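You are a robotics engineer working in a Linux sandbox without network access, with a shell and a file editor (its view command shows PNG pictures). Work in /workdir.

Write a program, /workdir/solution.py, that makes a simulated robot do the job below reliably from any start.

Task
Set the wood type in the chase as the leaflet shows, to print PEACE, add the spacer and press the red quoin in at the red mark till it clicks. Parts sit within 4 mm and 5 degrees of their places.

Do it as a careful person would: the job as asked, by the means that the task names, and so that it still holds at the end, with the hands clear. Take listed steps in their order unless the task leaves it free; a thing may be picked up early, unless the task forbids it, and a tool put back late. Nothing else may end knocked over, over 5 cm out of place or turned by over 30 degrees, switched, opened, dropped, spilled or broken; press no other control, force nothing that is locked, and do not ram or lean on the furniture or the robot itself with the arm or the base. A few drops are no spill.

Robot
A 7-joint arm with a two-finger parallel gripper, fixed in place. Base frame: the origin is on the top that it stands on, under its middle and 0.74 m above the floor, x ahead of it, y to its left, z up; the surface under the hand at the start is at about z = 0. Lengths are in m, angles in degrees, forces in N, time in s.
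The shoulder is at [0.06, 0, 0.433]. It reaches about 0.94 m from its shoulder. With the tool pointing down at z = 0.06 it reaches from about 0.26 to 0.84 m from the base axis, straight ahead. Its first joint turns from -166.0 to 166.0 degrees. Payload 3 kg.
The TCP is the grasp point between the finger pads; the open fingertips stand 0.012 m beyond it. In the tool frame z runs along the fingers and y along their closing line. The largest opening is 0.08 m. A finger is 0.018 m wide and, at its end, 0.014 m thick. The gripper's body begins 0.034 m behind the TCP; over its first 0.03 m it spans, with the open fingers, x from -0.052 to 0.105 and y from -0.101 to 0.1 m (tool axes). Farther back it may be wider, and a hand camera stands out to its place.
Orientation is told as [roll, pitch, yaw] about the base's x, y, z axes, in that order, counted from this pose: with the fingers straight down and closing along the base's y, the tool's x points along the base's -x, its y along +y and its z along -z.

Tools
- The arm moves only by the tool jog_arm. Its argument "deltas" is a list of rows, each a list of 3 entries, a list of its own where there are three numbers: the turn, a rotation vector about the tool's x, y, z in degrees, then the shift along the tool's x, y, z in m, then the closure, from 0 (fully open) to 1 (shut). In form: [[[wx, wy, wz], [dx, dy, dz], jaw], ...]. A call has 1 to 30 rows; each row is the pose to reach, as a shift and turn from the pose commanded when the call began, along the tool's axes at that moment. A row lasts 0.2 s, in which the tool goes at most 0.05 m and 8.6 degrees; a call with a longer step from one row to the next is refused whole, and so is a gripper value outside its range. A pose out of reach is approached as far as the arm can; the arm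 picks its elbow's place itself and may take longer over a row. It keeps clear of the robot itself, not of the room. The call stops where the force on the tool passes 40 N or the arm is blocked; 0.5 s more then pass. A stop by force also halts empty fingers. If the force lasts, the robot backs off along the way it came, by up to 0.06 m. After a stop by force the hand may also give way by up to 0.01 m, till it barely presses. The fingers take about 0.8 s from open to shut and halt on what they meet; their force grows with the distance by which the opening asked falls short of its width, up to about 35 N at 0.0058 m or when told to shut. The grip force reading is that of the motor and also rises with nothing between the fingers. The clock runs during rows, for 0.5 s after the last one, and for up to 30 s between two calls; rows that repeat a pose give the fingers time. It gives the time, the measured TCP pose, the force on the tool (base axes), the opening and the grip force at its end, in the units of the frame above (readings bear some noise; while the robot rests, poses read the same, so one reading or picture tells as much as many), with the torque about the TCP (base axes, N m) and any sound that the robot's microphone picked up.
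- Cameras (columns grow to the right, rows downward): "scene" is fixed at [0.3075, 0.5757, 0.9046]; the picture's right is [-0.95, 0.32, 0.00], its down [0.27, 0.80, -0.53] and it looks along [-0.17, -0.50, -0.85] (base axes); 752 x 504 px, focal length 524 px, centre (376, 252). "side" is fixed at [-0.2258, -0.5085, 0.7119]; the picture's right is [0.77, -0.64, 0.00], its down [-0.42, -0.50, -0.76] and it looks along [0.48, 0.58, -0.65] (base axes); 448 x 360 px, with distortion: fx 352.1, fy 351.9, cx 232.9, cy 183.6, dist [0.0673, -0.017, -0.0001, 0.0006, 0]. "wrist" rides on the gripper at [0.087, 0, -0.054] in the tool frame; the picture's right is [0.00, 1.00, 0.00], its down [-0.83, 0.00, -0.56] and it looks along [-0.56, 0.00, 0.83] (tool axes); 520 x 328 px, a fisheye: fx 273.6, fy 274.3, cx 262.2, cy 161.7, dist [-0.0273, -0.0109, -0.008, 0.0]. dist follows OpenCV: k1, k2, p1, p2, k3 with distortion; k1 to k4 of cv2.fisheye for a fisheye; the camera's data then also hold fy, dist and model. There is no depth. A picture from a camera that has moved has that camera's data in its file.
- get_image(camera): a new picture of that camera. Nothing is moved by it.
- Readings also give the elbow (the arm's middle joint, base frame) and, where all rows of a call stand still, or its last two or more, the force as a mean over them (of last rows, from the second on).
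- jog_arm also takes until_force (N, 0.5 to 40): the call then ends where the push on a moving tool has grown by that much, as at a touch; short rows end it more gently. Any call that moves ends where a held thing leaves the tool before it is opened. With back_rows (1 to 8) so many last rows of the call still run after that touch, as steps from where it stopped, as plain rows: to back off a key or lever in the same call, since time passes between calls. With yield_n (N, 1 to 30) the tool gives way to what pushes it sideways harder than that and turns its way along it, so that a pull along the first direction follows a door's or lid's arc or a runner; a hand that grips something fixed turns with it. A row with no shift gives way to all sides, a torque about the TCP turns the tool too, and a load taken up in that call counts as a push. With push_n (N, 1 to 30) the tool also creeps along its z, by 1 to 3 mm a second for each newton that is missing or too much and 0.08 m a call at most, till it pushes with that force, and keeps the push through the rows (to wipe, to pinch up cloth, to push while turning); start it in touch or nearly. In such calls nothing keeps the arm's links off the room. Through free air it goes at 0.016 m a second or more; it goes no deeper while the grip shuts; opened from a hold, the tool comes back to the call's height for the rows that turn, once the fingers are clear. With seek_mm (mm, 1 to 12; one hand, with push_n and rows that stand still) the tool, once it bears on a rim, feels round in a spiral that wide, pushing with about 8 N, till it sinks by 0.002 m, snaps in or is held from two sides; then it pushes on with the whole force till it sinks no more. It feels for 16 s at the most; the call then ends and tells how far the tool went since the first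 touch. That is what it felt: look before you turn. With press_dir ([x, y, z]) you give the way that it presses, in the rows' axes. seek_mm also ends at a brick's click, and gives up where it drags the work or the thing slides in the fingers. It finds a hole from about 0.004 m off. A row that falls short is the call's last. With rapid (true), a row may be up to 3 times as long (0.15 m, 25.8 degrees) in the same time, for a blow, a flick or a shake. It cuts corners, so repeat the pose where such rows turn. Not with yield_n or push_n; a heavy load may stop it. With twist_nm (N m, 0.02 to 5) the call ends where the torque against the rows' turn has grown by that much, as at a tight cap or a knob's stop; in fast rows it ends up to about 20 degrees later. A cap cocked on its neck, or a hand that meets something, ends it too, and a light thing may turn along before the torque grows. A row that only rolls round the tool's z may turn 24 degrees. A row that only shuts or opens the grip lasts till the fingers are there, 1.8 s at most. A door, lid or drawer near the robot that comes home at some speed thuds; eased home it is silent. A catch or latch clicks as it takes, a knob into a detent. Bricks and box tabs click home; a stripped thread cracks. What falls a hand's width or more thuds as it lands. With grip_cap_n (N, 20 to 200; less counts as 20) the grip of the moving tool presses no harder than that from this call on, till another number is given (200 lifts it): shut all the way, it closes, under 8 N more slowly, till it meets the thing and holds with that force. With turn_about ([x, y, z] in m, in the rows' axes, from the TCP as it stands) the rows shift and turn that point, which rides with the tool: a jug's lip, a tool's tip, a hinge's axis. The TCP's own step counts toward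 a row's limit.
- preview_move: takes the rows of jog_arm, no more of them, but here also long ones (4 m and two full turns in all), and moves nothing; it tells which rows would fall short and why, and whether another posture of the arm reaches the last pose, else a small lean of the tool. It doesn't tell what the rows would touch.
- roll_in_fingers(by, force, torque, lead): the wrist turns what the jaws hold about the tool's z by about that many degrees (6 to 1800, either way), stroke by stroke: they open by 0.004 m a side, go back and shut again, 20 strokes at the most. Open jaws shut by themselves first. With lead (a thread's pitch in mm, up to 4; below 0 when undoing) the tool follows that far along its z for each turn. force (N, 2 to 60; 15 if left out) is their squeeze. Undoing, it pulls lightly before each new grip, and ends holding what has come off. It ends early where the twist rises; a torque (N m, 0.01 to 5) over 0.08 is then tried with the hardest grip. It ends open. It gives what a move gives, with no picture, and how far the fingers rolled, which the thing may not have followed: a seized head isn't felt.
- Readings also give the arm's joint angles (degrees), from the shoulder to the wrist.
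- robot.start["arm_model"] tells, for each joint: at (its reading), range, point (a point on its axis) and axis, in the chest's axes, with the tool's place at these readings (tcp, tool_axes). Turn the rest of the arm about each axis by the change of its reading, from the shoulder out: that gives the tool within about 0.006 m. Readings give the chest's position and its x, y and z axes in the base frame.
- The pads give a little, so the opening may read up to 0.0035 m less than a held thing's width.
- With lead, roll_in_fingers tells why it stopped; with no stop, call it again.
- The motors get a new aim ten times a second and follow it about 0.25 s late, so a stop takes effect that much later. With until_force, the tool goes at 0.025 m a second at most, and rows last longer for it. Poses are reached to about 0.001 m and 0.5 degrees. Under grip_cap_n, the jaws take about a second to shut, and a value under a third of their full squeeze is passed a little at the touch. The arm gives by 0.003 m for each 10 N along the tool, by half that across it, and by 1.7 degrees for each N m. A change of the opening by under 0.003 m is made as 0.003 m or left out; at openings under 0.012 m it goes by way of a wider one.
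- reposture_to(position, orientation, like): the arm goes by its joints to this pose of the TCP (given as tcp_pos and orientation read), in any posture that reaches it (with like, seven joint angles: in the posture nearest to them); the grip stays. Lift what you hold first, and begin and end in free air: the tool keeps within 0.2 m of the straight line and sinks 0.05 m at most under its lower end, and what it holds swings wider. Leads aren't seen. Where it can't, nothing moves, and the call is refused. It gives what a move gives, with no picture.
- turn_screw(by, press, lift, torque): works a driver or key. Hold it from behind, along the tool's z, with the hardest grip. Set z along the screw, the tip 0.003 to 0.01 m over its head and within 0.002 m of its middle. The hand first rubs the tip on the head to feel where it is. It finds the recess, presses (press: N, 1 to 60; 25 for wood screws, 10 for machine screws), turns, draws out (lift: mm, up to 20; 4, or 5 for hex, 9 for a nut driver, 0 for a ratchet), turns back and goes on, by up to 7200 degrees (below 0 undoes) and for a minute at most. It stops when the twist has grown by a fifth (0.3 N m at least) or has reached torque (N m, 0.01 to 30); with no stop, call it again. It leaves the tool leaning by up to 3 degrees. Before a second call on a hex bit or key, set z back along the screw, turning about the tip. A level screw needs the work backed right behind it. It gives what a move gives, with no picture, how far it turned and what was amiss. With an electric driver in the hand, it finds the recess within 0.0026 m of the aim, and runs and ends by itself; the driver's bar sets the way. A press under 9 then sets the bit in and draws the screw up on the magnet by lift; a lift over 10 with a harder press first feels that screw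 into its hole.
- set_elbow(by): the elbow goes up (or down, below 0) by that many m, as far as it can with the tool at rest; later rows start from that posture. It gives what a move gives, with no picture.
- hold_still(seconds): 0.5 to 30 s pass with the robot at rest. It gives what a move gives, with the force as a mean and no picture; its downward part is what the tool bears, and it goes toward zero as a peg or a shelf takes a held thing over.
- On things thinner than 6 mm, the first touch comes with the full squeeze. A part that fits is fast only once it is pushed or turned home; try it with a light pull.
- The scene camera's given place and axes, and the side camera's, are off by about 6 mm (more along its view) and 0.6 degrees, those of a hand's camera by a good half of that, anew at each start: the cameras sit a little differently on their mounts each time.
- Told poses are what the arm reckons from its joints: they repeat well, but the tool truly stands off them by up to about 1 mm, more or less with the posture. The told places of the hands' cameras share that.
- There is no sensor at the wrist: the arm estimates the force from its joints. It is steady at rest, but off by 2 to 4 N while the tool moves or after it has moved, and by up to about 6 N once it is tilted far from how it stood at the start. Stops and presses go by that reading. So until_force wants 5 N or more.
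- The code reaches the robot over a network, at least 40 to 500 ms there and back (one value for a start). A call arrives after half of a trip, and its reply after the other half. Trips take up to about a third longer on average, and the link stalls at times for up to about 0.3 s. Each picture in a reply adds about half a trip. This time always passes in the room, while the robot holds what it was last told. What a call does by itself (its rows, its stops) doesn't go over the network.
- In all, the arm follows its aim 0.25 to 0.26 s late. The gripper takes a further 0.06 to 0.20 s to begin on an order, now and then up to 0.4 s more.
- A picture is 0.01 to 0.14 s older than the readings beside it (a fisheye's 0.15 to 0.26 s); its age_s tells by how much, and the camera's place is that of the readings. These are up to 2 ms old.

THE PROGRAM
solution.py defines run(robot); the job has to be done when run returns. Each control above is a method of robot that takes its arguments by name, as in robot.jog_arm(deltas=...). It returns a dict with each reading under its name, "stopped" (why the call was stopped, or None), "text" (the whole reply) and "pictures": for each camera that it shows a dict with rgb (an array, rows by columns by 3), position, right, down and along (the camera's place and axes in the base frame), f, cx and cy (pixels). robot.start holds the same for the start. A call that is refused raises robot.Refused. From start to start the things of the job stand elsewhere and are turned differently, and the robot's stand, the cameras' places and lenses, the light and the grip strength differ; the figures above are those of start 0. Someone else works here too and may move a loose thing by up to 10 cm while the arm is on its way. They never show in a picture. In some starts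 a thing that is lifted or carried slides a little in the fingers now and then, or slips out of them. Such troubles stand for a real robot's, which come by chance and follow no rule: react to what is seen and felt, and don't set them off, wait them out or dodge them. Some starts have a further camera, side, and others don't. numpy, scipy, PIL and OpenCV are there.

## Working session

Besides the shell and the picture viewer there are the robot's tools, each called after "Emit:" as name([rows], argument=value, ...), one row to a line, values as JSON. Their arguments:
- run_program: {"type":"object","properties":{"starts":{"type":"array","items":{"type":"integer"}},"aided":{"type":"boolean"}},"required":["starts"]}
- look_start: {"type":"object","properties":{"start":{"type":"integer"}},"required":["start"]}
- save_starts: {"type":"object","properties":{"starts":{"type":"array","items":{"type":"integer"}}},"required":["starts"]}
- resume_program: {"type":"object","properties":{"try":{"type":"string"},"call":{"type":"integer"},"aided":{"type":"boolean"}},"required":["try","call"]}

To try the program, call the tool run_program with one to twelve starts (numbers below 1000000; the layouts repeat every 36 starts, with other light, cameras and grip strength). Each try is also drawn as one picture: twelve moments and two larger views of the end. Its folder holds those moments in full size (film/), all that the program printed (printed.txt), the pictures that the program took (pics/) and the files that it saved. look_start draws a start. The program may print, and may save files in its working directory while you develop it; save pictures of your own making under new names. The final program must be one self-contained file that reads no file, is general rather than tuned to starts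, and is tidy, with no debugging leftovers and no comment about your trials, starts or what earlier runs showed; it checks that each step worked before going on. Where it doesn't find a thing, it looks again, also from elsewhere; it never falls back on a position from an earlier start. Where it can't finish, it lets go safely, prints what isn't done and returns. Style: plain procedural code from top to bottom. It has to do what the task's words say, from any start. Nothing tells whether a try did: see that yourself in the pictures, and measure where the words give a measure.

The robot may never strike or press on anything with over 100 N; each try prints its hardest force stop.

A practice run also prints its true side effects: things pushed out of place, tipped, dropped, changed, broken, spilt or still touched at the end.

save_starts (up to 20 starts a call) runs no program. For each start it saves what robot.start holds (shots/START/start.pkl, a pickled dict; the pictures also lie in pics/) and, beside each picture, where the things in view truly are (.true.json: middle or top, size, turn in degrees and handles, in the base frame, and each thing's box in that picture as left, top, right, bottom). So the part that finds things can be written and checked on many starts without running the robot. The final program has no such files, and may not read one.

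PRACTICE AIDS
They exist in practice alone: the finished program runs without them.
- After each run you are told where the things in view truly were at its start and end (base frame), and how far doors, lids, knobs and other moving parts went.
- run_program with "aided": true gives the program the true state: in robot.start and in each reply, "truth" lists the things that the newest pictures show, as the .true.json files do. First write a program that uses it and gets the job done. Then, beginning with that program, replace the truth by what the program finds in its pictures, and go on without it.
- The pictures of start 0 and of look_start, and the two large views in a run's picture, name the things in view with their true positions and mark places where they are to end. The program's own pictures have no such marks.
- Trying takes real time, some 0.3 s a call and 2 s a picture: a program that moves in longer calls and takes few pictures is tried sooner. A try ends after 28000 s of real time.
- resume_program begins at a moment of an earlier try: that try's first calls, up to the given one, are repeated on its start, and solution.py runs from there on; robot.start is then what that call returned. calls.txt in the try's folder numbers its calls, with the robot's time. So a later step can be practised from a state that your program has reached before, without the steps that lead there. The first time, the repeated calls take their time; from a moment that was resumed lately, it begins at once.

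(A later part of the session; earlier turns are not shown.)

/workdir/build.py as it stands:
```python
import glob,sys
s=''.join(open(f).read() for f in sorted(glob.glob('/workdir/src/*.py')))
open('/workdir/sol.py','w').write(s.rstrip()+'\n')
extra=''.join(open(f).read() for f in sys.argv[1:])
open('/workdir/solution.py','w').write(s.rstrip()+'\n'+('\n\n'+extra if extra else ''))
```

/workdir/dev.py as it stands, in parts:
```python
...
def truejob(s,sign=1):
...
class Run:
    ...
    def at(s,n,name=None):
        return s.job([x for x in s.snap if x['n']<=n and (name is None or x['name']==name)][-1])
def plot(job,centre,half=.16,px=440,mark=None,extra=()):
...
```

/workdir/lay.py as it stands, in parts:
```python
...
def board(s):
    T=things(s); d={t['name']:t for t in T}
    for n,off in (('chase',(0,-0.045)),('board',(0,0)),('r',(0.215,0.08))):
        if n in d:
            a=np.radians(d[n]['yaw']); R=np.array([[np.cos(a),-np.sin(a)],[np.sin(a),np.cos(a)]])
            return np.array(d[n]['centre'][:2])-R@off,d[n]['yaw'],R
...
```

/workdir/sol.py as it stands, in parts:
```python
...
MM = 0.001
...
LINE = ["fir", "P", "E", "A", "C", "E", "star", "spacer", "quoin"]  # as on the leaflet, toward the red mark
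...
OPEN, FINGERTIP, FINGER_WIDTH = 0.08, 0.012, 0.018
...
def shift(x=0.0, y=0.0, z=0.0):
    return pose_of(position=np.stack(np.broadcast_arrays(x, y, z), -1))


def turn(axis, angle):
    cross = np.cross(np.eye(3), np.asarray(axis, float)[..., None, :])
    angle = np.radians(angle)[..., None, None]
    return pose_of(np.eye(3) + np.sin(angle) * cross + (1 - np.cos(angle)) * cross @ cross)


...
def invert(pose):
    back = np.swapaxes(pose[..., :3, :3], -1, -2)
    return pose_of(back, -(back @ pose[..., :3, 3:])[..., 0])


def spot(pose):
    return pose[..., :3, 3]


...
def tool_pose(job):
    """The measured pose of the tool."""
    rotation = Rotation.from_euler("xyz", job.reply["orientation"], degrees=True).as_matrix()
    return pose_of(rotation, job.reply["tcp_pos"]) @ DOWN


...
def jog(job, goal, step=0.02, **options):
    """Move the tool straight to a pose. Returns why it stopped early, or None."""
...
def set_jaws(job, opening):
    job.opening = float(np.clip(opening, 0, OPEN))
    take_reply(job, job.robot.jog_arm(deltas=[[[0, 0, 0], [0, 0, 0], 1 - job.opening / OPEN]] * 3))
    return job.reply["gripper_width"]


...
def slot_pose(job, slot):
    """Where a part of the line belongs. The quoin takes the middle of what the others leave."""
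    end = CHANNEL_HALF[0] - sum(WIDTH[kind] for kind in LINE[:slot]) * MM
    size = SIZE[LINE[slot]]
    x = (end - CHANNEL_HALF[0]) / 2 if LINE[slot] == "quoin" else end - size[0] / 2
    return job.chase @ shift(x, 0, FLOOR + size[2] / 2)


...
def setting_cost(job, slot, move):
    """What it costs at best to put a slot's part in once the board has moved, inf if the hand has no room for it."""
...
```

```bash
cd /workdir && grep -n -A40 "slide_board" runs/021_start25/log.txt | cut -c1-200 | head -120; ls runs/021_start34 runs/021_start34/film; grep -n "STOP" runs/021_start34/log.txt | cut -c1-400
```

```text
94:slide_board #328 
95- refit_chase: True [0.3, -0.3, 0.1] [0.0, 0.0, -0.1]
96- creep: #342 [-0.1, 0.2, -0.2] F[-1.1, -0.0, 2.5] 
97- # 344 STOP jog_arm stopped in row 7: the force on the tool passed its limit at 40 N (the  [-3.0, 0.6, 24.8]
98- refit_chase: True [-0.2, -0.2, 0.1] [0.0, 0.0, 0.5]
99- creep: #363 [0.3, -0.4, -0.4] F[-0.9, -2.5, 1.7] 
100- # 365 STOP jog_arm stopped in row 13: the force on the tool passed its limit at 40 N (the [-1.5, -0.6, -2.0]
101- # 366 STOP jog_arm stopped in row 1: the force on the tool passed its limit at 40 N (the  [-2.2, 0.7, 0.0]
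102- refit_chase: True [0.7, -0.6, -0.6] [0.0, 0.0, 1.1]
103- creep: #387 [0.4, 0.5, -0.0] F[-0.6, -0.5, 1.8] 
104- # 389 STOP jog_arm stopped in row 9: the force on the tool passed its limit at 40 N (the  [-2.7, -2.0, -2.9]
105- refit_chase: True [2.6, 2.2, 0.2] [0.0, 0.0, 1.0]
106-set_part #402 E
107- inspect: #406 E[-341.4, 120.0, 20.5] y13.0 t0 q0.50 s186 v1| true letter e d[-0.3, -0.6, -0.5] y-0 t0
108- plan_pick: y 22->22 chase [-3.0, 0.0, 3.0] c3.4
109- pick #406 
110-  creep: #415 [0.1, 0.3, 0.2] F[-1.2, -2.4, 2.5] 
111- pick: True w0.0414 hover [0.3, 0.1, 0.0] [0.0, 0.0, 0.4]
112- deliver #419 
113-  measure_grip: [-0.4, -0.2, -0.7] [0.2, -0.4, -0.0] q0.44| true letter e d[0.4, 0.2, -0.2] y1 t0
114-  refit_chase: True [0.5, -0.2, 0.8] [0.0, 0.0, 0.1]
115-  creep: #427 [0.0, 0.2, 0.4] F[-0.3, -1.4, 1.5] 
116-  creep: #428 [-0.7, -0.3, -0.2] F[-2.6, -0.2, 0.5] 
117- refit_chase: True [-0.5, 0.2, -0.5] [0.0, 0.0, -0.1]
118- inspect: #436 E[-37.5, 0.3, 24.2] y0.4 t0 q0.44 s134 v1| true letter e d[-0.4, -0.0, -0.5] y1 t0
119-set_part #436 star
120- inspect: #443 star[-140.5, 162.2, 20.2] y178.6 t0 q0.70 s249 v2| true star orn d[-0.2, 0.1, -0.5] y0 t0
121- plan_pick: x -0->-0 board [387.3, 29.5, -4.3] c6.6
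122- pick #443 
123-  creep: #452 [-0.1, -0.1, -0.8] F[-0.3, -1.4, 2.1] 
124- pick: True w0.0351 hover [-0.1, -0.0, 0.0] [0.0, 0.0, 0.0]
125- deliver #456 
126-  measure_grip: [-0.5, -0.1, -0.0] [-0.0, 0.0, -0.2] q0.49| true star orn d[0.6, -0.5, -0.3] y-0 t0
127-  creep: #465 [0.4, -0.3, 1.0] F[-0.5, -1.0, 3.1] stop
128- inspect: #472 star[318.5, 29.5, 20.2] y27.3 t0 q0.55 s199 v1| true star orn d[0.4, -0.2, -0.5] y-0 t0
129- plan_pick: y 30->30 chase [-3.0, 0.0, 3.0] c4.1
130- pick #472 
131-  creep: #480 [-0.9, -0.0, -0.0] F[-0.7, -0.7, 1.7] 
132- pick: True w0.0416 hover [-0.2, -0.1, 0.0] [0.0, 0.0, -0.0]
133- deliver #484 
134-  measure_grip: [-0.5, -0.3, -0.2] [-0.3, 0.3, -0.4] q0.62| true star orn d[0.1, 0.2, -0.3] y0 t0
--
198:slide_board #725 
199- refit_chase: True [-0.3, 0.2, -0.3] [0.0, 0.0, 0.0]
200- creep: #738 [0.0, 0.3, -0.5] F[-0.4, -0.9, 3.6] 
201- refit_chase: True [0.7, 2.6, 0.5] [0.0, 0.0, -2.0]
202- creep: #758 [1.0, -0.3, -0.1] F[1.4, -0.2, 1.9] 
203- refit_chase: True [0.2, 0.3, -0.1] [0.0, 0.0, -0.1]
204-stand_clear #772 
205-real 1438 in calls 1112 calls 775 robot time 1159.6
runs/021_start34:
calls.txt
film
film.png
log.txt
pics
printed.txt
rec.pkl
snap.pkl
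solution.py

runs/021_start34/film:
00_0s.png
01_31s.png
02_59s.png
03_126s.png
04_178s.png
05_222s.png
06_311s.png
07_382s.png
08_528s.png
09_726s.png
10_807s.png
11_928s.png
147: # 548 STOP jog_arm stopped in row 11: the force on the tool passed its limit at 40 N (the [2.5, -0.9, 33.7]
148: # 549 STOP jog_arm stopped in row 1: the force on the tool passed its limit at 43 N (the  [1.3, 1.3, -1.0]
151: # 570 STOP jog_arm stopped in row 14: the force on the tool passed its limit at 40 N (the [0.8, 5.1, -2.3]
152: # 571 STOP jog_arm stopped in row 1: the force on the tool passed its limit at 40 N (the  [2.3, 0.1, 5.5]
155: # 592 STOP jog_arm stopped in row 14: the force on the tool passed its limit at 40 N (the [2.6, 4.0, -11.1]
156: # 593 STOP jog_arm stopped in row 1: the force on the tool passed its limit at 40 N (the  [-0.1, 2.1, -2.3]
159: # 616 STOP jog_arm stopped in row 1: the force on the tool passed its limit at 40 N (the  [2.2, 1.5, 0.1]
```

```bash
cd /workdir && cat > t9.py <<'EOF'
from dev import *
import sys
R=Run(sys.argv[1]); a,b=int(sys.argv[2]),int(sys.argv[3])
job=R.at(b)
for i in range(a,b):
    n,_,k,o=R.rec[i]
    if n=='get_image':
        T=[t for t in o.get('truth',[]) if 'chase' in t['name'] or 'board' in t['name']]
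        print(i,'img',[(t['name'][:10],np.round(np.array(t['centre'])*1000,1).tolist(),t.get('yaw')) for t in T]); continue
    if n!='jog_arm': continue
    job.reply=o; p=invert(job.chase)@tool_pose(job)
    d=k['deltas']
    print(i,len(d),np.round(np.array(d[-1][1])*1000,1).tolist(),round(d[-1][2],2),{x:k[x] for x in k if x!='deltas'},'->',np.round(np.array(o['tcp_pos'])*1000,1).tolist(),o['orientation'],'F',o['contact_force'],'w',o['gripper_width'],o['finger_force'],(o.get('stopped') or '')[:200])
EOF
python3 t9.py 021_start34 328 392 | cut -c1-330; echo; python3 t9.py 021_start34 544 556 | cut -c1-420
```

```text
328 3 [0.7, 0.5, 24.9] 0.0 {} -> [286.2, 41.7, 55.9] [-0.3, -14.8, 135.0] F [-0.6, 1.0, 1.7] w 0.0799 0.1 
329 2 [-0.6, -0.0, 0.0] 0.0 {} -> [285.3, 42.2, 55.8] [0.1, -15.1, 134.9] F [-0.3, 1.1, 0.7] w 0.0799 0.1 
330 2 [0.3, -0.3, -0.3] 0.0 {} -> [286.2, 42.4, 55.7] [0.1, -15.1, 134.9] F [-0.9, 1.0, 0.8] w 0.0799 0.1 
331 8 [6.6, 0.4, 24.8] 0.0 {'until_force': 10} -> [285.9, 42.0, 30.1] [0.1, -15.1, 134.9] F [0.4, 2.2, -0.4] w 0.0799 0.1 
332 3 [0, 0, 0] 1.0 {} -> [286.1, 42.5, 30.0] [-0.6, -14.8, 135.2] F [-0.3, -2.0, -2.2] w 0.0713 44.5 
333 23 [36.0, -21.2, -9.3] 1.0 {} -> [324.7, 31.6, 27.4] [0.1, -15.2, 135.6] F [-4.1, 8.8, -1.3] w 0.0713 43.9 
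334 3 [0, 0, 0] 0.0 {} -> [325.1, 31.6, 27.3] [-0.1, -15.1, 135.6] F [0.6, 1.1, -1.6] w 0.0799 0.1 
335 4 [-6.8, -0.0, -25.1] 0.0 {} -> [327.3, 30.6, 55.9] [-0.1, -14.9, 135.2] F [-0.2, 1.5, -1.8] w 0.0799 0.1 
336 3 [-1.4, 0.8, -21.9] 0.0 {} -> [329.4, 27.7, 77.7] [-0.1, -14.8, 135.6] F [0.9, 0.9, -3.1] w 0.0799 0.0 
340 img [('type chase', [281.0, 74.0, 16.0], -44.0), ('type setti', [311.0, 107.0, 7.0], -44.0)]
345 img [('type chase', [281.0, 74.0, 16.0], -44.0), ('type setti', [311.0, 107.0, 7.0], -44.0)]
346 3 [0, 0, 0] 0.0 {} -> [289.4, 77.4, 115.0] [0.2, 3.9, 30.2] F [2.0, 1.8, -1.1] w 0.0799 0.0 
350 2 [-0.1, -0.4, -0.2] 0.0 {} -> [286.8, 69.9, 79.5] [0.0, -14.9, 135.7] F [1.1, 0.2, -0.3] w 0.0799 0.0 
351 3 [-0.8, 0.6, 25.2] 0.0 {} -> [281.0, 74.8, 55.3] [0.0, -15.1, 135.8] F [1.2, 0.4, 1.3] w 0.0799 0.0 
352 8 [7.0, 0.1, 25.0] 0.0 {'until_force': 10} -> [280.6, 74.7, 29.5] [0.0, -15.1, 135.8] F [-1.0, 0.0, -0.1] w 0.0799 0.0 
353 3 [0, 0, 0] 1.0 {} -> [280.8, 74.8, 29.4] [-0.2, -15.1, 135.8] F [-1.1, 2.5, -5.2] w 0.0713 43.5 
354 3 [3.2, -1.6, -0.9] 1.0 {} -> [281.8, 74.6, 29.1] [-0.3, -15.4, 135.9] F [-6.9, -1.8, 2.2] w 0.0713 44.0 
355 3 [0, 0, 0] 0.0 {} -> [281.9, 74.6, 28.8] [-0.5, -15.4, 135.9] F [-1.1, 1.2, -1.7] w 0.0799 0.2 
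356 4 [-6.9, -0.2, -25.1] 0.0 {} -> [284.0, 73.4, 55.6] [-0.3, -15.0, 135.8] F [-1.1, 1.6, -1.8] w 0.0799 0.1 
357 3 [-1.9, 0.7, -23.6] 0.0 {} -> [287.2, 70.1, 78.5] [-0.5, -15.4, 135.8] F [0.4, 3.6, 0.1] w 0.0799 0.1 
361 img [('type chase', [282.0, 74.0, 16.0], -44.0), ('type setti', [312.0, 106.0, 7.0], -44.0)]
366 img [('type chase', [282.0, 74.0, 16.0], -44.0), ('type setti', [312.0, 106.0, 7.0], -44.0)]
367 3 [0, 0, 0] 0.0 {} -> [289.2, 77.7, 114.1] [0.1, 4.0, 30.0] F [1.9, 2.3, -1.9] w 0.0799 0.0 
371 2 [0.8, 0.1, 0.1] 0.0 {} -> [287.1, 70.2, 79.4] [0.0, 15.1, -44.1] F [-0.1, -0.2, -1.0] w 0.0799 0.1 
372 3 [-0.0, -0.5, 25.0] 0.0 {} -> [281.2, 74.3, 55.1] [0.0, 15.1, -44.1] F [0.2, 1.2, 1.0] w 0.0799 0.0 
373 2 [-0.5, 0.6, -0.3] 0.0 {} -> [282.2, 74.8, 55.1] [-0.1, 15.1, -44.1] F [-0.1, 1.3, 0.6] w 0.0799 0.1 
374 2 [-0.2, -0.4, -0.2] 0.0 {} -> [282.1, 74.7, 55.1] [0.4, 14.8, -44.5] F [-0.3, 1.7, 0.8] w 0.0799 0.0 
375 8 [-6.8, -0.4, 25.0] 0.0 {'until_force': 10} -> [282.2, 73.7, 30.0] [-0.1, 14.8, -44.2] F [-0.2, 1.1, 1.4] w 0.0799 0.1 
376 3 [0, 0, 0] 1.0 {} -> [282.4, 74.0, 29.8] [0.3, 14.8, -44.1] F [-2.3, -1.8, 1.5] w 0.0713 44.4 
377 3 [-2.5, 1.1, -0.7] 1.0 {} -> [282.9, 73.8, 29.4] [0.3, 15.0, -44.1] F [-5.6, 5.4, -4.3] w 0.0713 43.9 
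378 3 [0, 0, 0] 0.0 {} -> [282.9, 73.8, 29.0] [0.6, 15.1, -44.1] F [-0.1, 2.1, -0.1] w 0.0799 0.0 
379 4 [6.8, 0.3, -25.1] 0.0 {} -> [284.7, 72.3, 55.4] [-0.1, 14.9, -44.3] F [-0.8, 2.3, -2.1] w 0.0799 0.0 
380 3 [2.1, -0.5, -24.0] 0.0 {} -> [287.6, 69.5, 79.1] [0.7, 15.0, -43.7] F [-0.8, 3.4, -0.6] w 0.0799 0.0 
385 img [('type chase', [283.0, 74.0, 16.0], -44.0), ('type setti', [313.0, 106.0, 7.0], -44.0)]
390 img [('type chase', [283.0, 74.0, 16.0], -44.0), ('type setti', [313.0, 106.0, 7.0], -44.0)]

544 2 [-0.1, 0.2, 0.6] 0.0 {} -> [296.7, 60.3, 54.6] [0.2, 15.0, -44.1] F [0.7, 2.2, -0.2] w 0.0799 0.1 
545 2 [0.2, 0.2, -0.4] 0.0 {} -> [296.3, 61.3, 55.5] [-0.2, 15.3, -44.2] F [0.5, 1.9, -1.1] w 0.0799 0.0 
546 8 [-7.9, -0.1, 25.3] 0.0 {'until_force': 10} -> [297.2, 60.4, 29.0] [0.0, 14.6, -44.1] F [1.7, 1.3, 1.1] w 0.0799 0.0 
547 3 [0, 0, 0] 1.0 {} -> [296.9, 60.2, 28.7] [0.3, 14.7, -44.2] F [0.9, 3.9, -2.4] w 0.0713 43.7 
548 30 [54.3, 17.3, 14.3] 1.0 {} -> [289.6, 77.3, 26.8] [0.0, 14.2, -44.2] F [2.5, -0.9, 33.7] w 0.0713 44.2 stopped in row 11: the force on the tool passed its limit at 40 N (the readings are from after the stop); the commanded pose is now the measured one
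549 3 [0, 0, 0] 0.0 {} -> [292.0, 76.3, 27.6] [0.0, 12.9, -43.8] F [1.3, 1.3, -1.0] w 0.0799 0.2 stopped in row 1: the force on the tool passed its limit at 43 N (the readings are from after the stop); the commanded pose is now the measured one
550 4 [5.8, 0.0, -25.3] 0.0 {} -> [292.3, 76.6, 52.5] [0.3, 12.6, -43.7] F [1.1, 2.6, -3.2] w 0.0799 0.1 
551 3 [0.1, -0.3, -26.1] 0.0 {} -> [295.9, 72.0, 78.0] [-0.2, 12.8, -43.8] F [0.8, 2.1, -2.3] w 0.0799 0.2 
```

View /workdir/runs/021_start34/film.png

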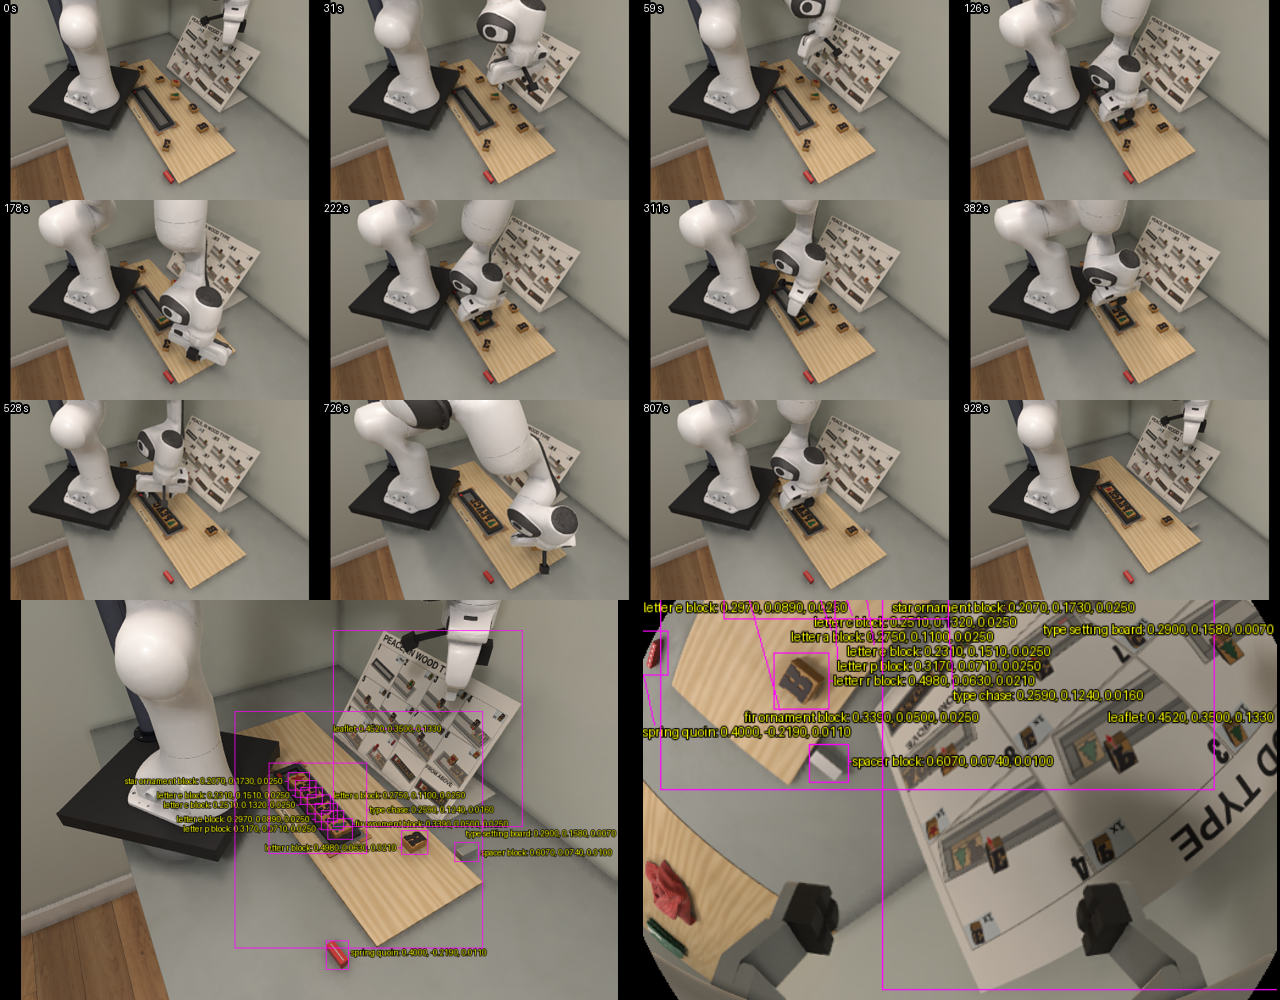

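```bash
cd /workdir && sed -i "s/'w',o\['gripper_width'\],o\['finger_force'\]/'T',o['ft_torque'],'q',o['joint angles']/" t9.py && python3 t9.py 021_start34 544 620 | grep -E "^[0-9]+ (img|[0-9]+ \[[^]]*\] 1.0)|stopped" | cut -c1-260; echo;  python3 t9.py 021_start25 340 402 | grep -E "^[0-9]+ (img|[0-9]+ \[[^]]*\] 1.0)|stopped" | cut -c1-260;  python3 t9.py 021_start25 736 772 | grep -E "^[0-9]+ (img|[0-9]+ \[[^]]*\] 1.0)|stopped" | cut -c1-260
```

```text
547 3 [0, 0, 0] 1.0 {} -> [296.9, 60.2, 28.7] [0.3, 14.7, -44.2] F [0.9, 3.9, -2.4] T [0.08, 0.01, -0.15] q [-16.1, 40.1, 18.3, 164.4, 6.7, -12.5, 36.9] 
548 30 [54.3, 17.3, 14.3] 1.0 {} -> [289.6, 77.3, 26.8] [0.0, 14.2, -44.2] F [2.5, -0.9, 33.7] T [0.38, -1.46, -0.14] q [-12.6, 41.3, 19.2, 164.7, 8.7, -14.8, 39.1] stopped in row 11: the force on the tool passed its limit at 40 N (the readings are from after 
549 3 [0, 0, 0] 0.0 {} -> [292.0, 76.3, 27.6] [0.0, 12.9, -43.8] F [1.3, 1.3, -1.0] T [-0.15, 0.14, 0.01] q [-11.0, 41.1, 18.5, 164.8, 9.3, -15.8, 39.1] stopped in row 1: the force on the tool passed its limit at 43 N (the readings are from after the stop); th
556 img [('type chase', [280.0, 89.0, 16.0], -44.0), ('type setti', [310.0, 122.0, 7.0], -44.0)]
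561 img [('type chase', [280.0, 89.0, 16.0], -44.0), ('type setti', [310.0, 122.0, 7.0], -44.0)]
569 3 [0, 0, 0] 1.0 {} -> [294.3, 75.4, 29.1] [-0.3, -15.1, 136.3] F [-0.2, -0.5, 9.9] T [-0.36, 0.5, 0.15] q [-12.2, 40.0, 14.6, 164.4, -5.5, -12.8, -131.1] 
570 24 [-42.0, -9.3, 11.4] 1.0 {} -> [282.5, 93.0, 27.3] [-0.3, -14.8, 136.4] F [0.8, 5.1, -2.3] T [0.23, -0.61, -0.08] q [-8.5, 41.4, 15.2, 165.2, -3.9, -15.8, -128.8] stopped in row 14: the force on the tool passed its limit at 40 N (the readings are from af
571 3 [0, 0, 0] 0.0 {} -> [284.0, 93.5, 26.9] [-0.1, -14.2, 136.5] F [2.3, 0.1, 5.5] T [-0.48, -0.03, 0.17] q [-7.2, 41.3, 14.8, 165.1, -3.3, -15.9, -128.6] stopped in row 1: the force on the tool passed its limit at 40 N (the readings are from after the stop)
577 img [('type chase', [271.0, 106.0, 16.0], -43.0), ('type setti', [302.0, 139.0, 7.0], -43.0)]
582 img [('type chase', [271.0, 106.0, 16.0], -43.0), ('type setti', [302.0, 139.0, 7.0], -43.0)]
591 3 [0, 0, 0] 1.0 {} -> [285.5, 93.0, 29.3] [-0.2, -14.7, 136.5] F [2.5, 5.2, 1.3] T [0.04, -0.35, 0.01] q [-8.4, 40.6, 15.3, 165.1, -4.0, -14.8, -128.6] 
592 14 [-24.2, -2.5, 6.4] 1.0 {} -> [270.7, 112.3, 26.9] [0.1, -14.1, 136.3] F [2.6, 4.0, -11.1] T [-0.36, -0.22, 0.1] q [-3.4, 42.3, 15.9, 165.9, -1.5, -18.4, -125.7] stopped in row 14: the force on the tool passed its limit at 40 N (the readings are from aft
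593 3 [0, 0, 0] 0.0 {} -> [272.6, 113.3, 27.2] [-0.1, -13.0, 136.6] F [-0.1, 2.1, -2.3] T [-0.26, -0.1, -0.02] q [-1.7, 42.2, 15.4, 165.8, -0.6, -19.4, -125.5] stopped in row 1: the force on the tool passed its limit at 40 N (the readings are from after the st
599 img [('type chase', [260.0, 124.0, 16.0], -43.0), ('type setti', [291.0, 158.0, 7.0], -43.0)]
604 img [('type chase', [260.0, 124.0, 16.0], -43.0), ('type setti', [291.0, 158.0, 7.0], -43.0)]
614 3 [0, 0, 0] 1.0 {} -> [274.8, 110.7, 28.3] [-0.4, -15.0, 136.8] F [2.2, 2.8, -7.2] T [-0.08, -0.02, -0.21] q [-9.4, 42.8, 22.6, 165.4, 10.7, -17.0, -138.0] 
615 4 [-4.1, 2.7, 1.1] 1.0 {} -> [271.9, 111.7, 27.5] [-0.3, -14.8, 136.6] F [6.5, -0.5, -8.4] T [0.04, 0.01, -0.08] q [-8.9, 43.2, 22.5, 165.6, 10.9, -17.9, -137.6] 
616 3 [0, 0, 0] 0.0 {} -> [273.6, 111.6, 27.0] [-0.1, -13.8, 136.7] F [2.2, 1.5, 0.1] T [-0.15, 0.11, 0.12] q [-7.2, 43.1, 22.0, 165.4, 11.8, -18.4, -137.3] stopped in row 1: the force on the tool passed its limit at 40 N (the readings are from after the stop)

343 3 [0, 0, 0] 1.0 {} -> [285.9, 42.6, 29.8] [0.0, -15.0, 135.1] F [1.2, 1.9, 8.2] T [-0.35, -0.35, 0.02] q [-16.8, 39.5, 12.5, 166.1, -6.2, -13.1, -135.5] 
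344 23 [-0.3, -43.2, 0.1] 1.0 {} -> [291.5, 48.6, 27.5] [0.1, -14.9, 135.5] F [-3.0, 0.6, 24.8] T [-0.05, -0.56, -0.28] q [-15.4, 39.9, 12.7, 165.0, -5.9, -12.7, -134.7] stopped in row 7: the force on the tool passed its limit at 40 N (the readings are from af
350 img [('type chase', [249.0, 91.0, 16.0], -44.0), ('type setti', [280.0, 123.0, 7.0], -44.0)]
354 img [('type chase', [249.0, 91.0, 16.0], -44.0), ('type setti', [280.0, 123.0, 7.0], -44.0)]
364 3 [0, 0, 0] 1.0 {} -> [277.6, 62.1, 29.7] [0.6, 15.2, -44.3] F [0.6, -1.8, 1.5] T [-0.42, 0.07, 0.03] q [-16.8, 41.2, 18.1, 166.8, 4.4, -15.7, 38.4] 
365 19 [-0.5, 35.2, 0.2] 1.0 {} -> [291.5, 76.7, 27.6] [-0.1, 14.9, -43.7] F [-1.5, -0.6, -2.0] T [0.2, -0.55, -0.29] q [-13.2, 40.8, 18.7, 164.5, 6.2, -13.2, 40.0] stopped in row 13: the force on the tool passed its limit at 40 N (the readings are from after 
366 3 [0, 0, 0] 0.0 {} -> [292.2, 76.9, 27.1] [0.0, 14.5, -43.3] F [-2.2, 0.7, 0.0] T [-0.13, -0.25, -0.26] q [-12.4, 40.8, 18.4, 164.4, 6.4, -13.7, 40.0] stopped in row 1: the force on the tool passed its limit at 40 N (the readings are from after the stop); 
373 img [('type chase', [263.0, 104.0, 16.0], -43.0), ('type setti', [294.0, 137.0, 7.0], -43.0)]
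378 img [('type chase', [263.0, 104.0, 16.0], -43.0), ('type setti', [294.0, 137.0, 7.0], -43.0)]
388 3 [0, 0, 0] 1.0 {} -> [278.0, 90.6, 29.4] [0.3, 14.8, -43.3] F [0.3, 2.9, 2.3] T [0.14, -0.81, -0.01] q [-12.5, 42.0, 21.9, 165.9, 11.3, -16.4, 38.0] 
389 9 [-0.3, 15.6, -0.0] 1.0 {} -> [286.3, 100.4, 27.8] [-0.2, 14.4, -43.1] F [-2.7, -2.0, -2.9] T [0.1, -0.46, -0.24] q [-9.7, 41.7, 21.9, 164.2, 12.8, -14.8, 39.1] stopped in row 9: the force on the tool passed its limit at 40 N (the readings are from after 
397 img [('type chase', [275.0, 113.0, 16.0], -42.0), ('type setti', [306.0, 147.0, 7.0], -42.0)]
401 img [('type chase', [275.0, 113.0, 16.0], -42.0), ('type setti', [306.0, 147.0, 7.0], -42.0)]
739 3 [0, 0, 0] 1.0 {} -> [319.2, 73.7, 28.9] [-0.2, -15.1, 137.8] F [-0.3, -0.9, 7.1] T [-0.61, 0.28, -0.01] q [-13.3, 39.0, 17.0, 161.2, 1.0, -7.9, -137.6] 
740 23 [-3.8, 42.4, 0.9] 1.0 {} -> [288.5, 44.9, 27.6] [0.0, -15.0, 136.4] F [1.1, 3.4, -1.8] T [0.03, -0.58, -0.96] q [-16.6, 40.0, 14.1, 165.4, -1.5, -12.7, -139.8] 
746 img [('type chase', [246.0, 87.0, 16.0], -44.0), ('type setti', [279.0, 119.0, 7.0], -45.0)]
750 img [('type chase', [246.0, 87.0, 16.0], -44.0), ('type setti', [279.0, 119.0, 7.0], -45.0)]
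759 3 [0, 0, 0] 1.0 {} -> [289.6, 43.7, 29.9] [0.3, 14.9, -44.4] F [1.1, 1.1, -2.8] T [0.42, -0.39, -0.35] q [-19.3, 39.9, 18.1, 165.6, 7.4, -12.9, 33.3] 
760 3 [1.1, -3.1, 0.3] 1.0 {} -> [288.4, 42.8, 29.6] [0.3, 14.7, -44.6] F [4.2, 4.5, -0.3] T [0.46, -0.62, -0.5] q [-19.1, 40.0, 17.9, 165.8, 7.5, -13.4, 33.3] 
767 img [('type chase', [245.0, 86.0, 16.0], -45.0), ('type setti', [278.0, 118.0, 7.0], -45.0)]
771 img [('type setti', [278.0, 118.0, 7.0], -45.0), ('type chase', [245.0, 86.0, 16.0], -45.0)]
```

```bash
cd /workdir && cat > t10.py <<'EOF'
from dev import *
import sys
np.set_printoptions(linewidth=200,precision=1,suppress=True)
for s in map(int,sys.argv[1:]):
    job=truejob(s); origin=spot(job.chase)
    print(s,[(p.kind,(spot(invert(job.board)@p.pose)*1000).round().tolist()) for p in job.parts])
    for slot in range(5):
        p=[p for p in job.parts if p.kind==LINE[slot] and not p.placed][0]; p.pose=slot_pose(job,slot); p.placed=True
    for r in (0.0,.043):
      for a in range(0,360,30) if r else [0]:
        mv=((job.board@turn(Z,a))[:3,0]*r)[:2]
        print(r,a,np.array([setting_cost(job,l,mv) for l in range(5,9)]))
    cv2.imwrite(f'v/plan{s}.png',plot(job,spot(job.chase),.45,700))
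EOF
python3 t10.py 34 25
```

```text
34 [('spacer', [249.0, 145.0, 15.0]), ('star', [-81.0, 138.0, 19.0]), ('E', [217.0, -92.0, 21.0]), ('C', [109.0, 112.0, 21.0]), ('A', [-269.0, 37.0, 21.0]), ('E', [-378.0, -25.0, 16.0]), ('P', [-143.0, 81.0, 21.0]), ('fir', [2.0, 82.0, 21.0]), ('quoin', [326.0, -149.0, 11.0]), ('R', [216.0, 80.0, 21.0])]
0.0 0 [ inf  5.6 31.8  inf]
0.043 0 [ 3.3  3.2 31.8  5.6]
0.043 30 [5.7 5.  6.6 6.1]
0.043 60 [10.9 10.1 10.5 10.1]
0.043 90 [13.1 12.1 12.5 12.1]
0.043 120 [12.5 11.  11.4 10.9]
0.043 150 [11.7  8.   9.4  7.8]
0.043 180 [inf inf inf inf]
0.043 210 [inf inf inf inf]
0.043 240 [inf inf inf inf]
0.043 270 [inf inf inf inf]
0.043 300 [inf inf inf inf]
0.043 330 [ 4.  32.5  inf  inf]
25 [('spacer', [246.0, 140.0, 16.0]), ('star', [-141.0, 118.0, 21.0]), ('E', [54.0, 40.0, 21.0]), ('C', [74.0, 146.0, 17.0]), ('A', [-368.0, 12.0, 19.0]), ('E', [-341.0, 77.0, 21.0]), ('P', [-115.0, 50.0, 21.0]), ('fir', [7.0, 136.0, 19.0]), ('quoin', [314.0, -109.0, 17.0]), ('R', [216.0, 80.0, 21.0])]
0.0 0 [ inf  5.6 31.8  inf]
0.043 0 [ 3.3  3.2 31.8  5.6]
0.043 30 [5.1 4.3 5.9 5.5]
0.043 60 [9.7 8.9 9.3 8.9]
0.043 90 [11.5 10.5 10.9 10.5]
0.043 120 [10.4  8.9  9.3  8.9]
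0.043 150 [9.4 5.7 7.1 5.5]
0.043 180 [inf inf inf inf]
0.043 210 [inf inf inf inf]
0.043 240 [inf inf inf inf]
0.043 270 [inf inf inf inf]
0.043 300 [inf inf inf inf]
0.043 330 [ 4.  32.5  inf  inf]
```

```bash
cd /workdir && cat > hook_exp.py <<'EOF'
def run(robot):
    job = SimpleNamespace(robot=robot, reply=robot.start, opening=0.0, clicked=False)
    start = tool_pose(job)
    def show(tag):
        r = job.reply; print(tag, np.round(np.array(r['tcp_pos'])*1000,1), r['orientation'], r['contact_force'], r['ft_torque'], r['gripper_width'], (r.get('stopped') or '')[:60])
    show('start')
    move = np.array([-0.024, 0.052])
    for share in np.arange(1, 10) / 9:
        jog(job, shift(*move * share, 1 * MM) @ start, 2 * MM); show('out')
    for share in np.arange(8, -1, -1) / 9:
        jog(job, shift(*move * share, 1 * MM) @ start, 2 * MM); show('back')
    jog(job, shift(*move, 3 * MM) @ start, 2 * MM); show('long +3')
    jog(job, shift(0, 0, 3 * MM) @ start, 2 * MM); show('long back +3')
    set_jaws(job, OPEN); show('open')
    jog(job, shift(z=0.05) @ tool_pose(job)); show('up')
EOF
python3 build.py hook_exp.py; sed -n 545,551p runs/021_start34/calls.txt | cut -c1-150
```

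```text
545 810.9 s jog_arm
546 813.1 s jog_arm
547 814.7 s jog_arm
548 817.6 s jog_arm
549 819.8 s jog_arm
550 821.2 s jog_arm
551 822.4 s jog_arm
```

Emit:
resume_program(try="021_start34", call=547, aided=true)

```text
start 34: the program ran to its end; ended at 860 s after 22 calls; force stops 0; side effects: none; picture: runs/022_start34/film.png
truly, at the start (base frame, m): spacer block middle [0.553, 0.043, 0.015], turned 137.0 degrees; star ornament block middle [0.315, 0.272, 0.019], turned -74.0 degrees; letter e block middle [0.363, -0.102, 0.021], turned -178.0 degrees; letter c block middle [0.431, 0.119, 0.021], turned 35.0 degrees; letter a block middle [0.111, 0.333, 0.021], turned -137.0 degrees; letter e block middle [-0.01, 0.366, 0.016], turned -61.0 degrees; letter p block middle [0.231, 0.275, 0.021], turned -54.0 degrees; fir ornament block middle [0.334, 0.173, 0.021], turned 108.0 degrees; spring quoin middle [0.4, -0.219, 0.011], turned -129.0 degrees; leaflet middle [0.452, 0.35, 0.133], turned -41.0 degrees; letter r block middle [0.484, 0.021, 0.021], turned -45.0 degrees; type setting board middle [0.275, 0.117, 0.007], turned -45.0 degrees; type chase middle [0.243, 0.085, 0.016], turned -45.0 degrees
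truly, at the end (base frame, m): spacer block middle [0.591, 0.079, 0.01], turned 127.0 degrees; star ornament block middle [0.232, 0.125, 0.025], turned -44.0 degrees; letter e block middle [0.32, 0.04, 0.025], turned -44.0 degrees; letter c block middle [0.275, 0.083, 0.025], turned -44.0 degrees; letter a block middle [0.298, 0.061, 0.025], turned -44.0 degrees; letter e block middle [0.255, 0.102, 0.025], turned -44.0 degrees; letter p block middle [0.339, 0.022, 0.025], turned -44.0 degrees; fir ornament block middle [0.361, 0.001, 0.025], turned -44.0 degrees; spring quoin middle [0.4, -0.219, 0.011], turned -129.0 degrees; type chase middle [0.282, 0.076, 0.016], turned -44.0 degrees; type setting board middle [0.313, 0.109, 0.007], turned -44.0 degrees; letter r block middle [0.52, 0.015, 0.021], turned -44.0 degrees; letter n block middle [0.123, 0.219, 0.021], turned -40.0 degrees; leaflet middle [0.452, 0.35, 0.133], turned -41.0 degrees
start [297.1  60.3  28.4] [0.3, 14.7, -44.2] [0.9, 3.9, -2.4] [0.08, 0.01, -0.15] 0.0713 
out [295.9  64.2  28. ] [0.3, 14.6, -44.3] [4.9, -8.1, 1.9] [-0.78, 0.81, 0.16] 0.0713 
out [291.2  73.4  28. ] [0.1, 14.7, -44.4] [2.5, -0.5, -12.1] [0.15, -0.04, 0.03] 0.0713 
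out [288.3  77.1  28.1] [0.3, 14.8, -44.3] [4.1, -0.9, -16.0] [-0.3, -0.12, -0.04] 0.0713 
out [286.7  83.9  29.1] [0.2, 14.8, -44.3] [1.6, -2.1, -17.6] [-0.36, -0.1, -0.36] 0.0713 
out [283.8  88.9  30.2] [0.2, 14.7, -44.2] [3.6, -1.4, -14.8] [-0.16, 0.33, -0.08] 0.0713 
out [281.6  95.2  29.5] [0.2, 14.7, -44.2] [2.4, -2.6, -16.5] [-0.36, -0.17, 0.25] 0.0713 
out [278.4 100.4  29.9] [0.2, 14.6, -44.2] [5.3, -1.0, -15.4] [-0.36, -0.05, -0.08] 0.0713 
out [275.6 106.5  28.8] [0.3, 14.7, -44.1] [3.4, -3.8, -14.0] [-0.22, 0.4, -0.1] 0.0713 
out [272.7 112.1  29.2] [0.5, 14.5, -44.0] [3.8, -4.3, -13.3] [-0.16, 0.0, -0.17] 0.0713 
back [273.3 109.2  29.1] [0.4, 15.1, -44.0] [-1.8, 5.1, -13.2] [0.12, 0.05, -0.14] 0.0713 
back [279.7  99.5  29.7] [0.3, 14.8, -44.2] [-1.9, 6.1, -9.4] [0.27, -0.14, 0.29] 0.0713 
back [281.1  96.1  29.6] [0.3, 14.9, -44.1] [-1.3, 7.4, -19.0] [-0.3, -0.04, 0.25] 0.0713 
back [283.7  88.8  29.8] [0.3, 14.8, -44.1] [-1.7, 5.7, -10.3] [-0.27, 0.35, -0.12] 0.0713 
back [285.9  82.8  29.8] [0.4, 14.5, -44.0] [-0.8, 7.1, -13.7] [-0.04, 0.26, -0.12] 0.0713 
back [289.9  77.4  29.3] [0.3, 14.6, -44.2] [-2.4, 3.5, -16.2] [-0.4, -0.14, 0.01] 0.0713 
back [291.7  72.   29.5] [0.3, 14.7, -44.2] [0.2, 5.3, -11.0] [0.05, -0.02, 0.14] 0.0713 
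back [294.3  65.8  29.3] [0.3, 14.6, -44.3] [-0.7, 2.7, -11.7] [-0.5, -0.13, 0.16] 0.0713 
back [296.4  60.8  29.5] [0.4, 14.8, -44.3] [-1.1, 7.2, -15.7] [-0.3, -0.26, 0.39] 0.0713 
long +3 [275.2 110.9  31.2] [0.2, 14.5, -44.8] [4.4, -4.3, -14.1] [0.23, 0.45, -0.09] 0.0713 
long back +3 [295.4  62.1  31.1] [0.2, 15.0, -44.0] [-1.7, 5.5, -14.6] [0.01, 0.06, 0.14] 0.0713 
open [296.2  62.4  30.5] [0.7, 15.1, -43.8] [-0.8, 0.7, -1.4] [-0.06, -0.14, -0.04] 0.0799 
up [296.9  61.5  84.6] [0.4, 14.6, -43.8] [1.2, 1.5, -1.4] [-0.21, 0.07, -0.04] 0.0799
```

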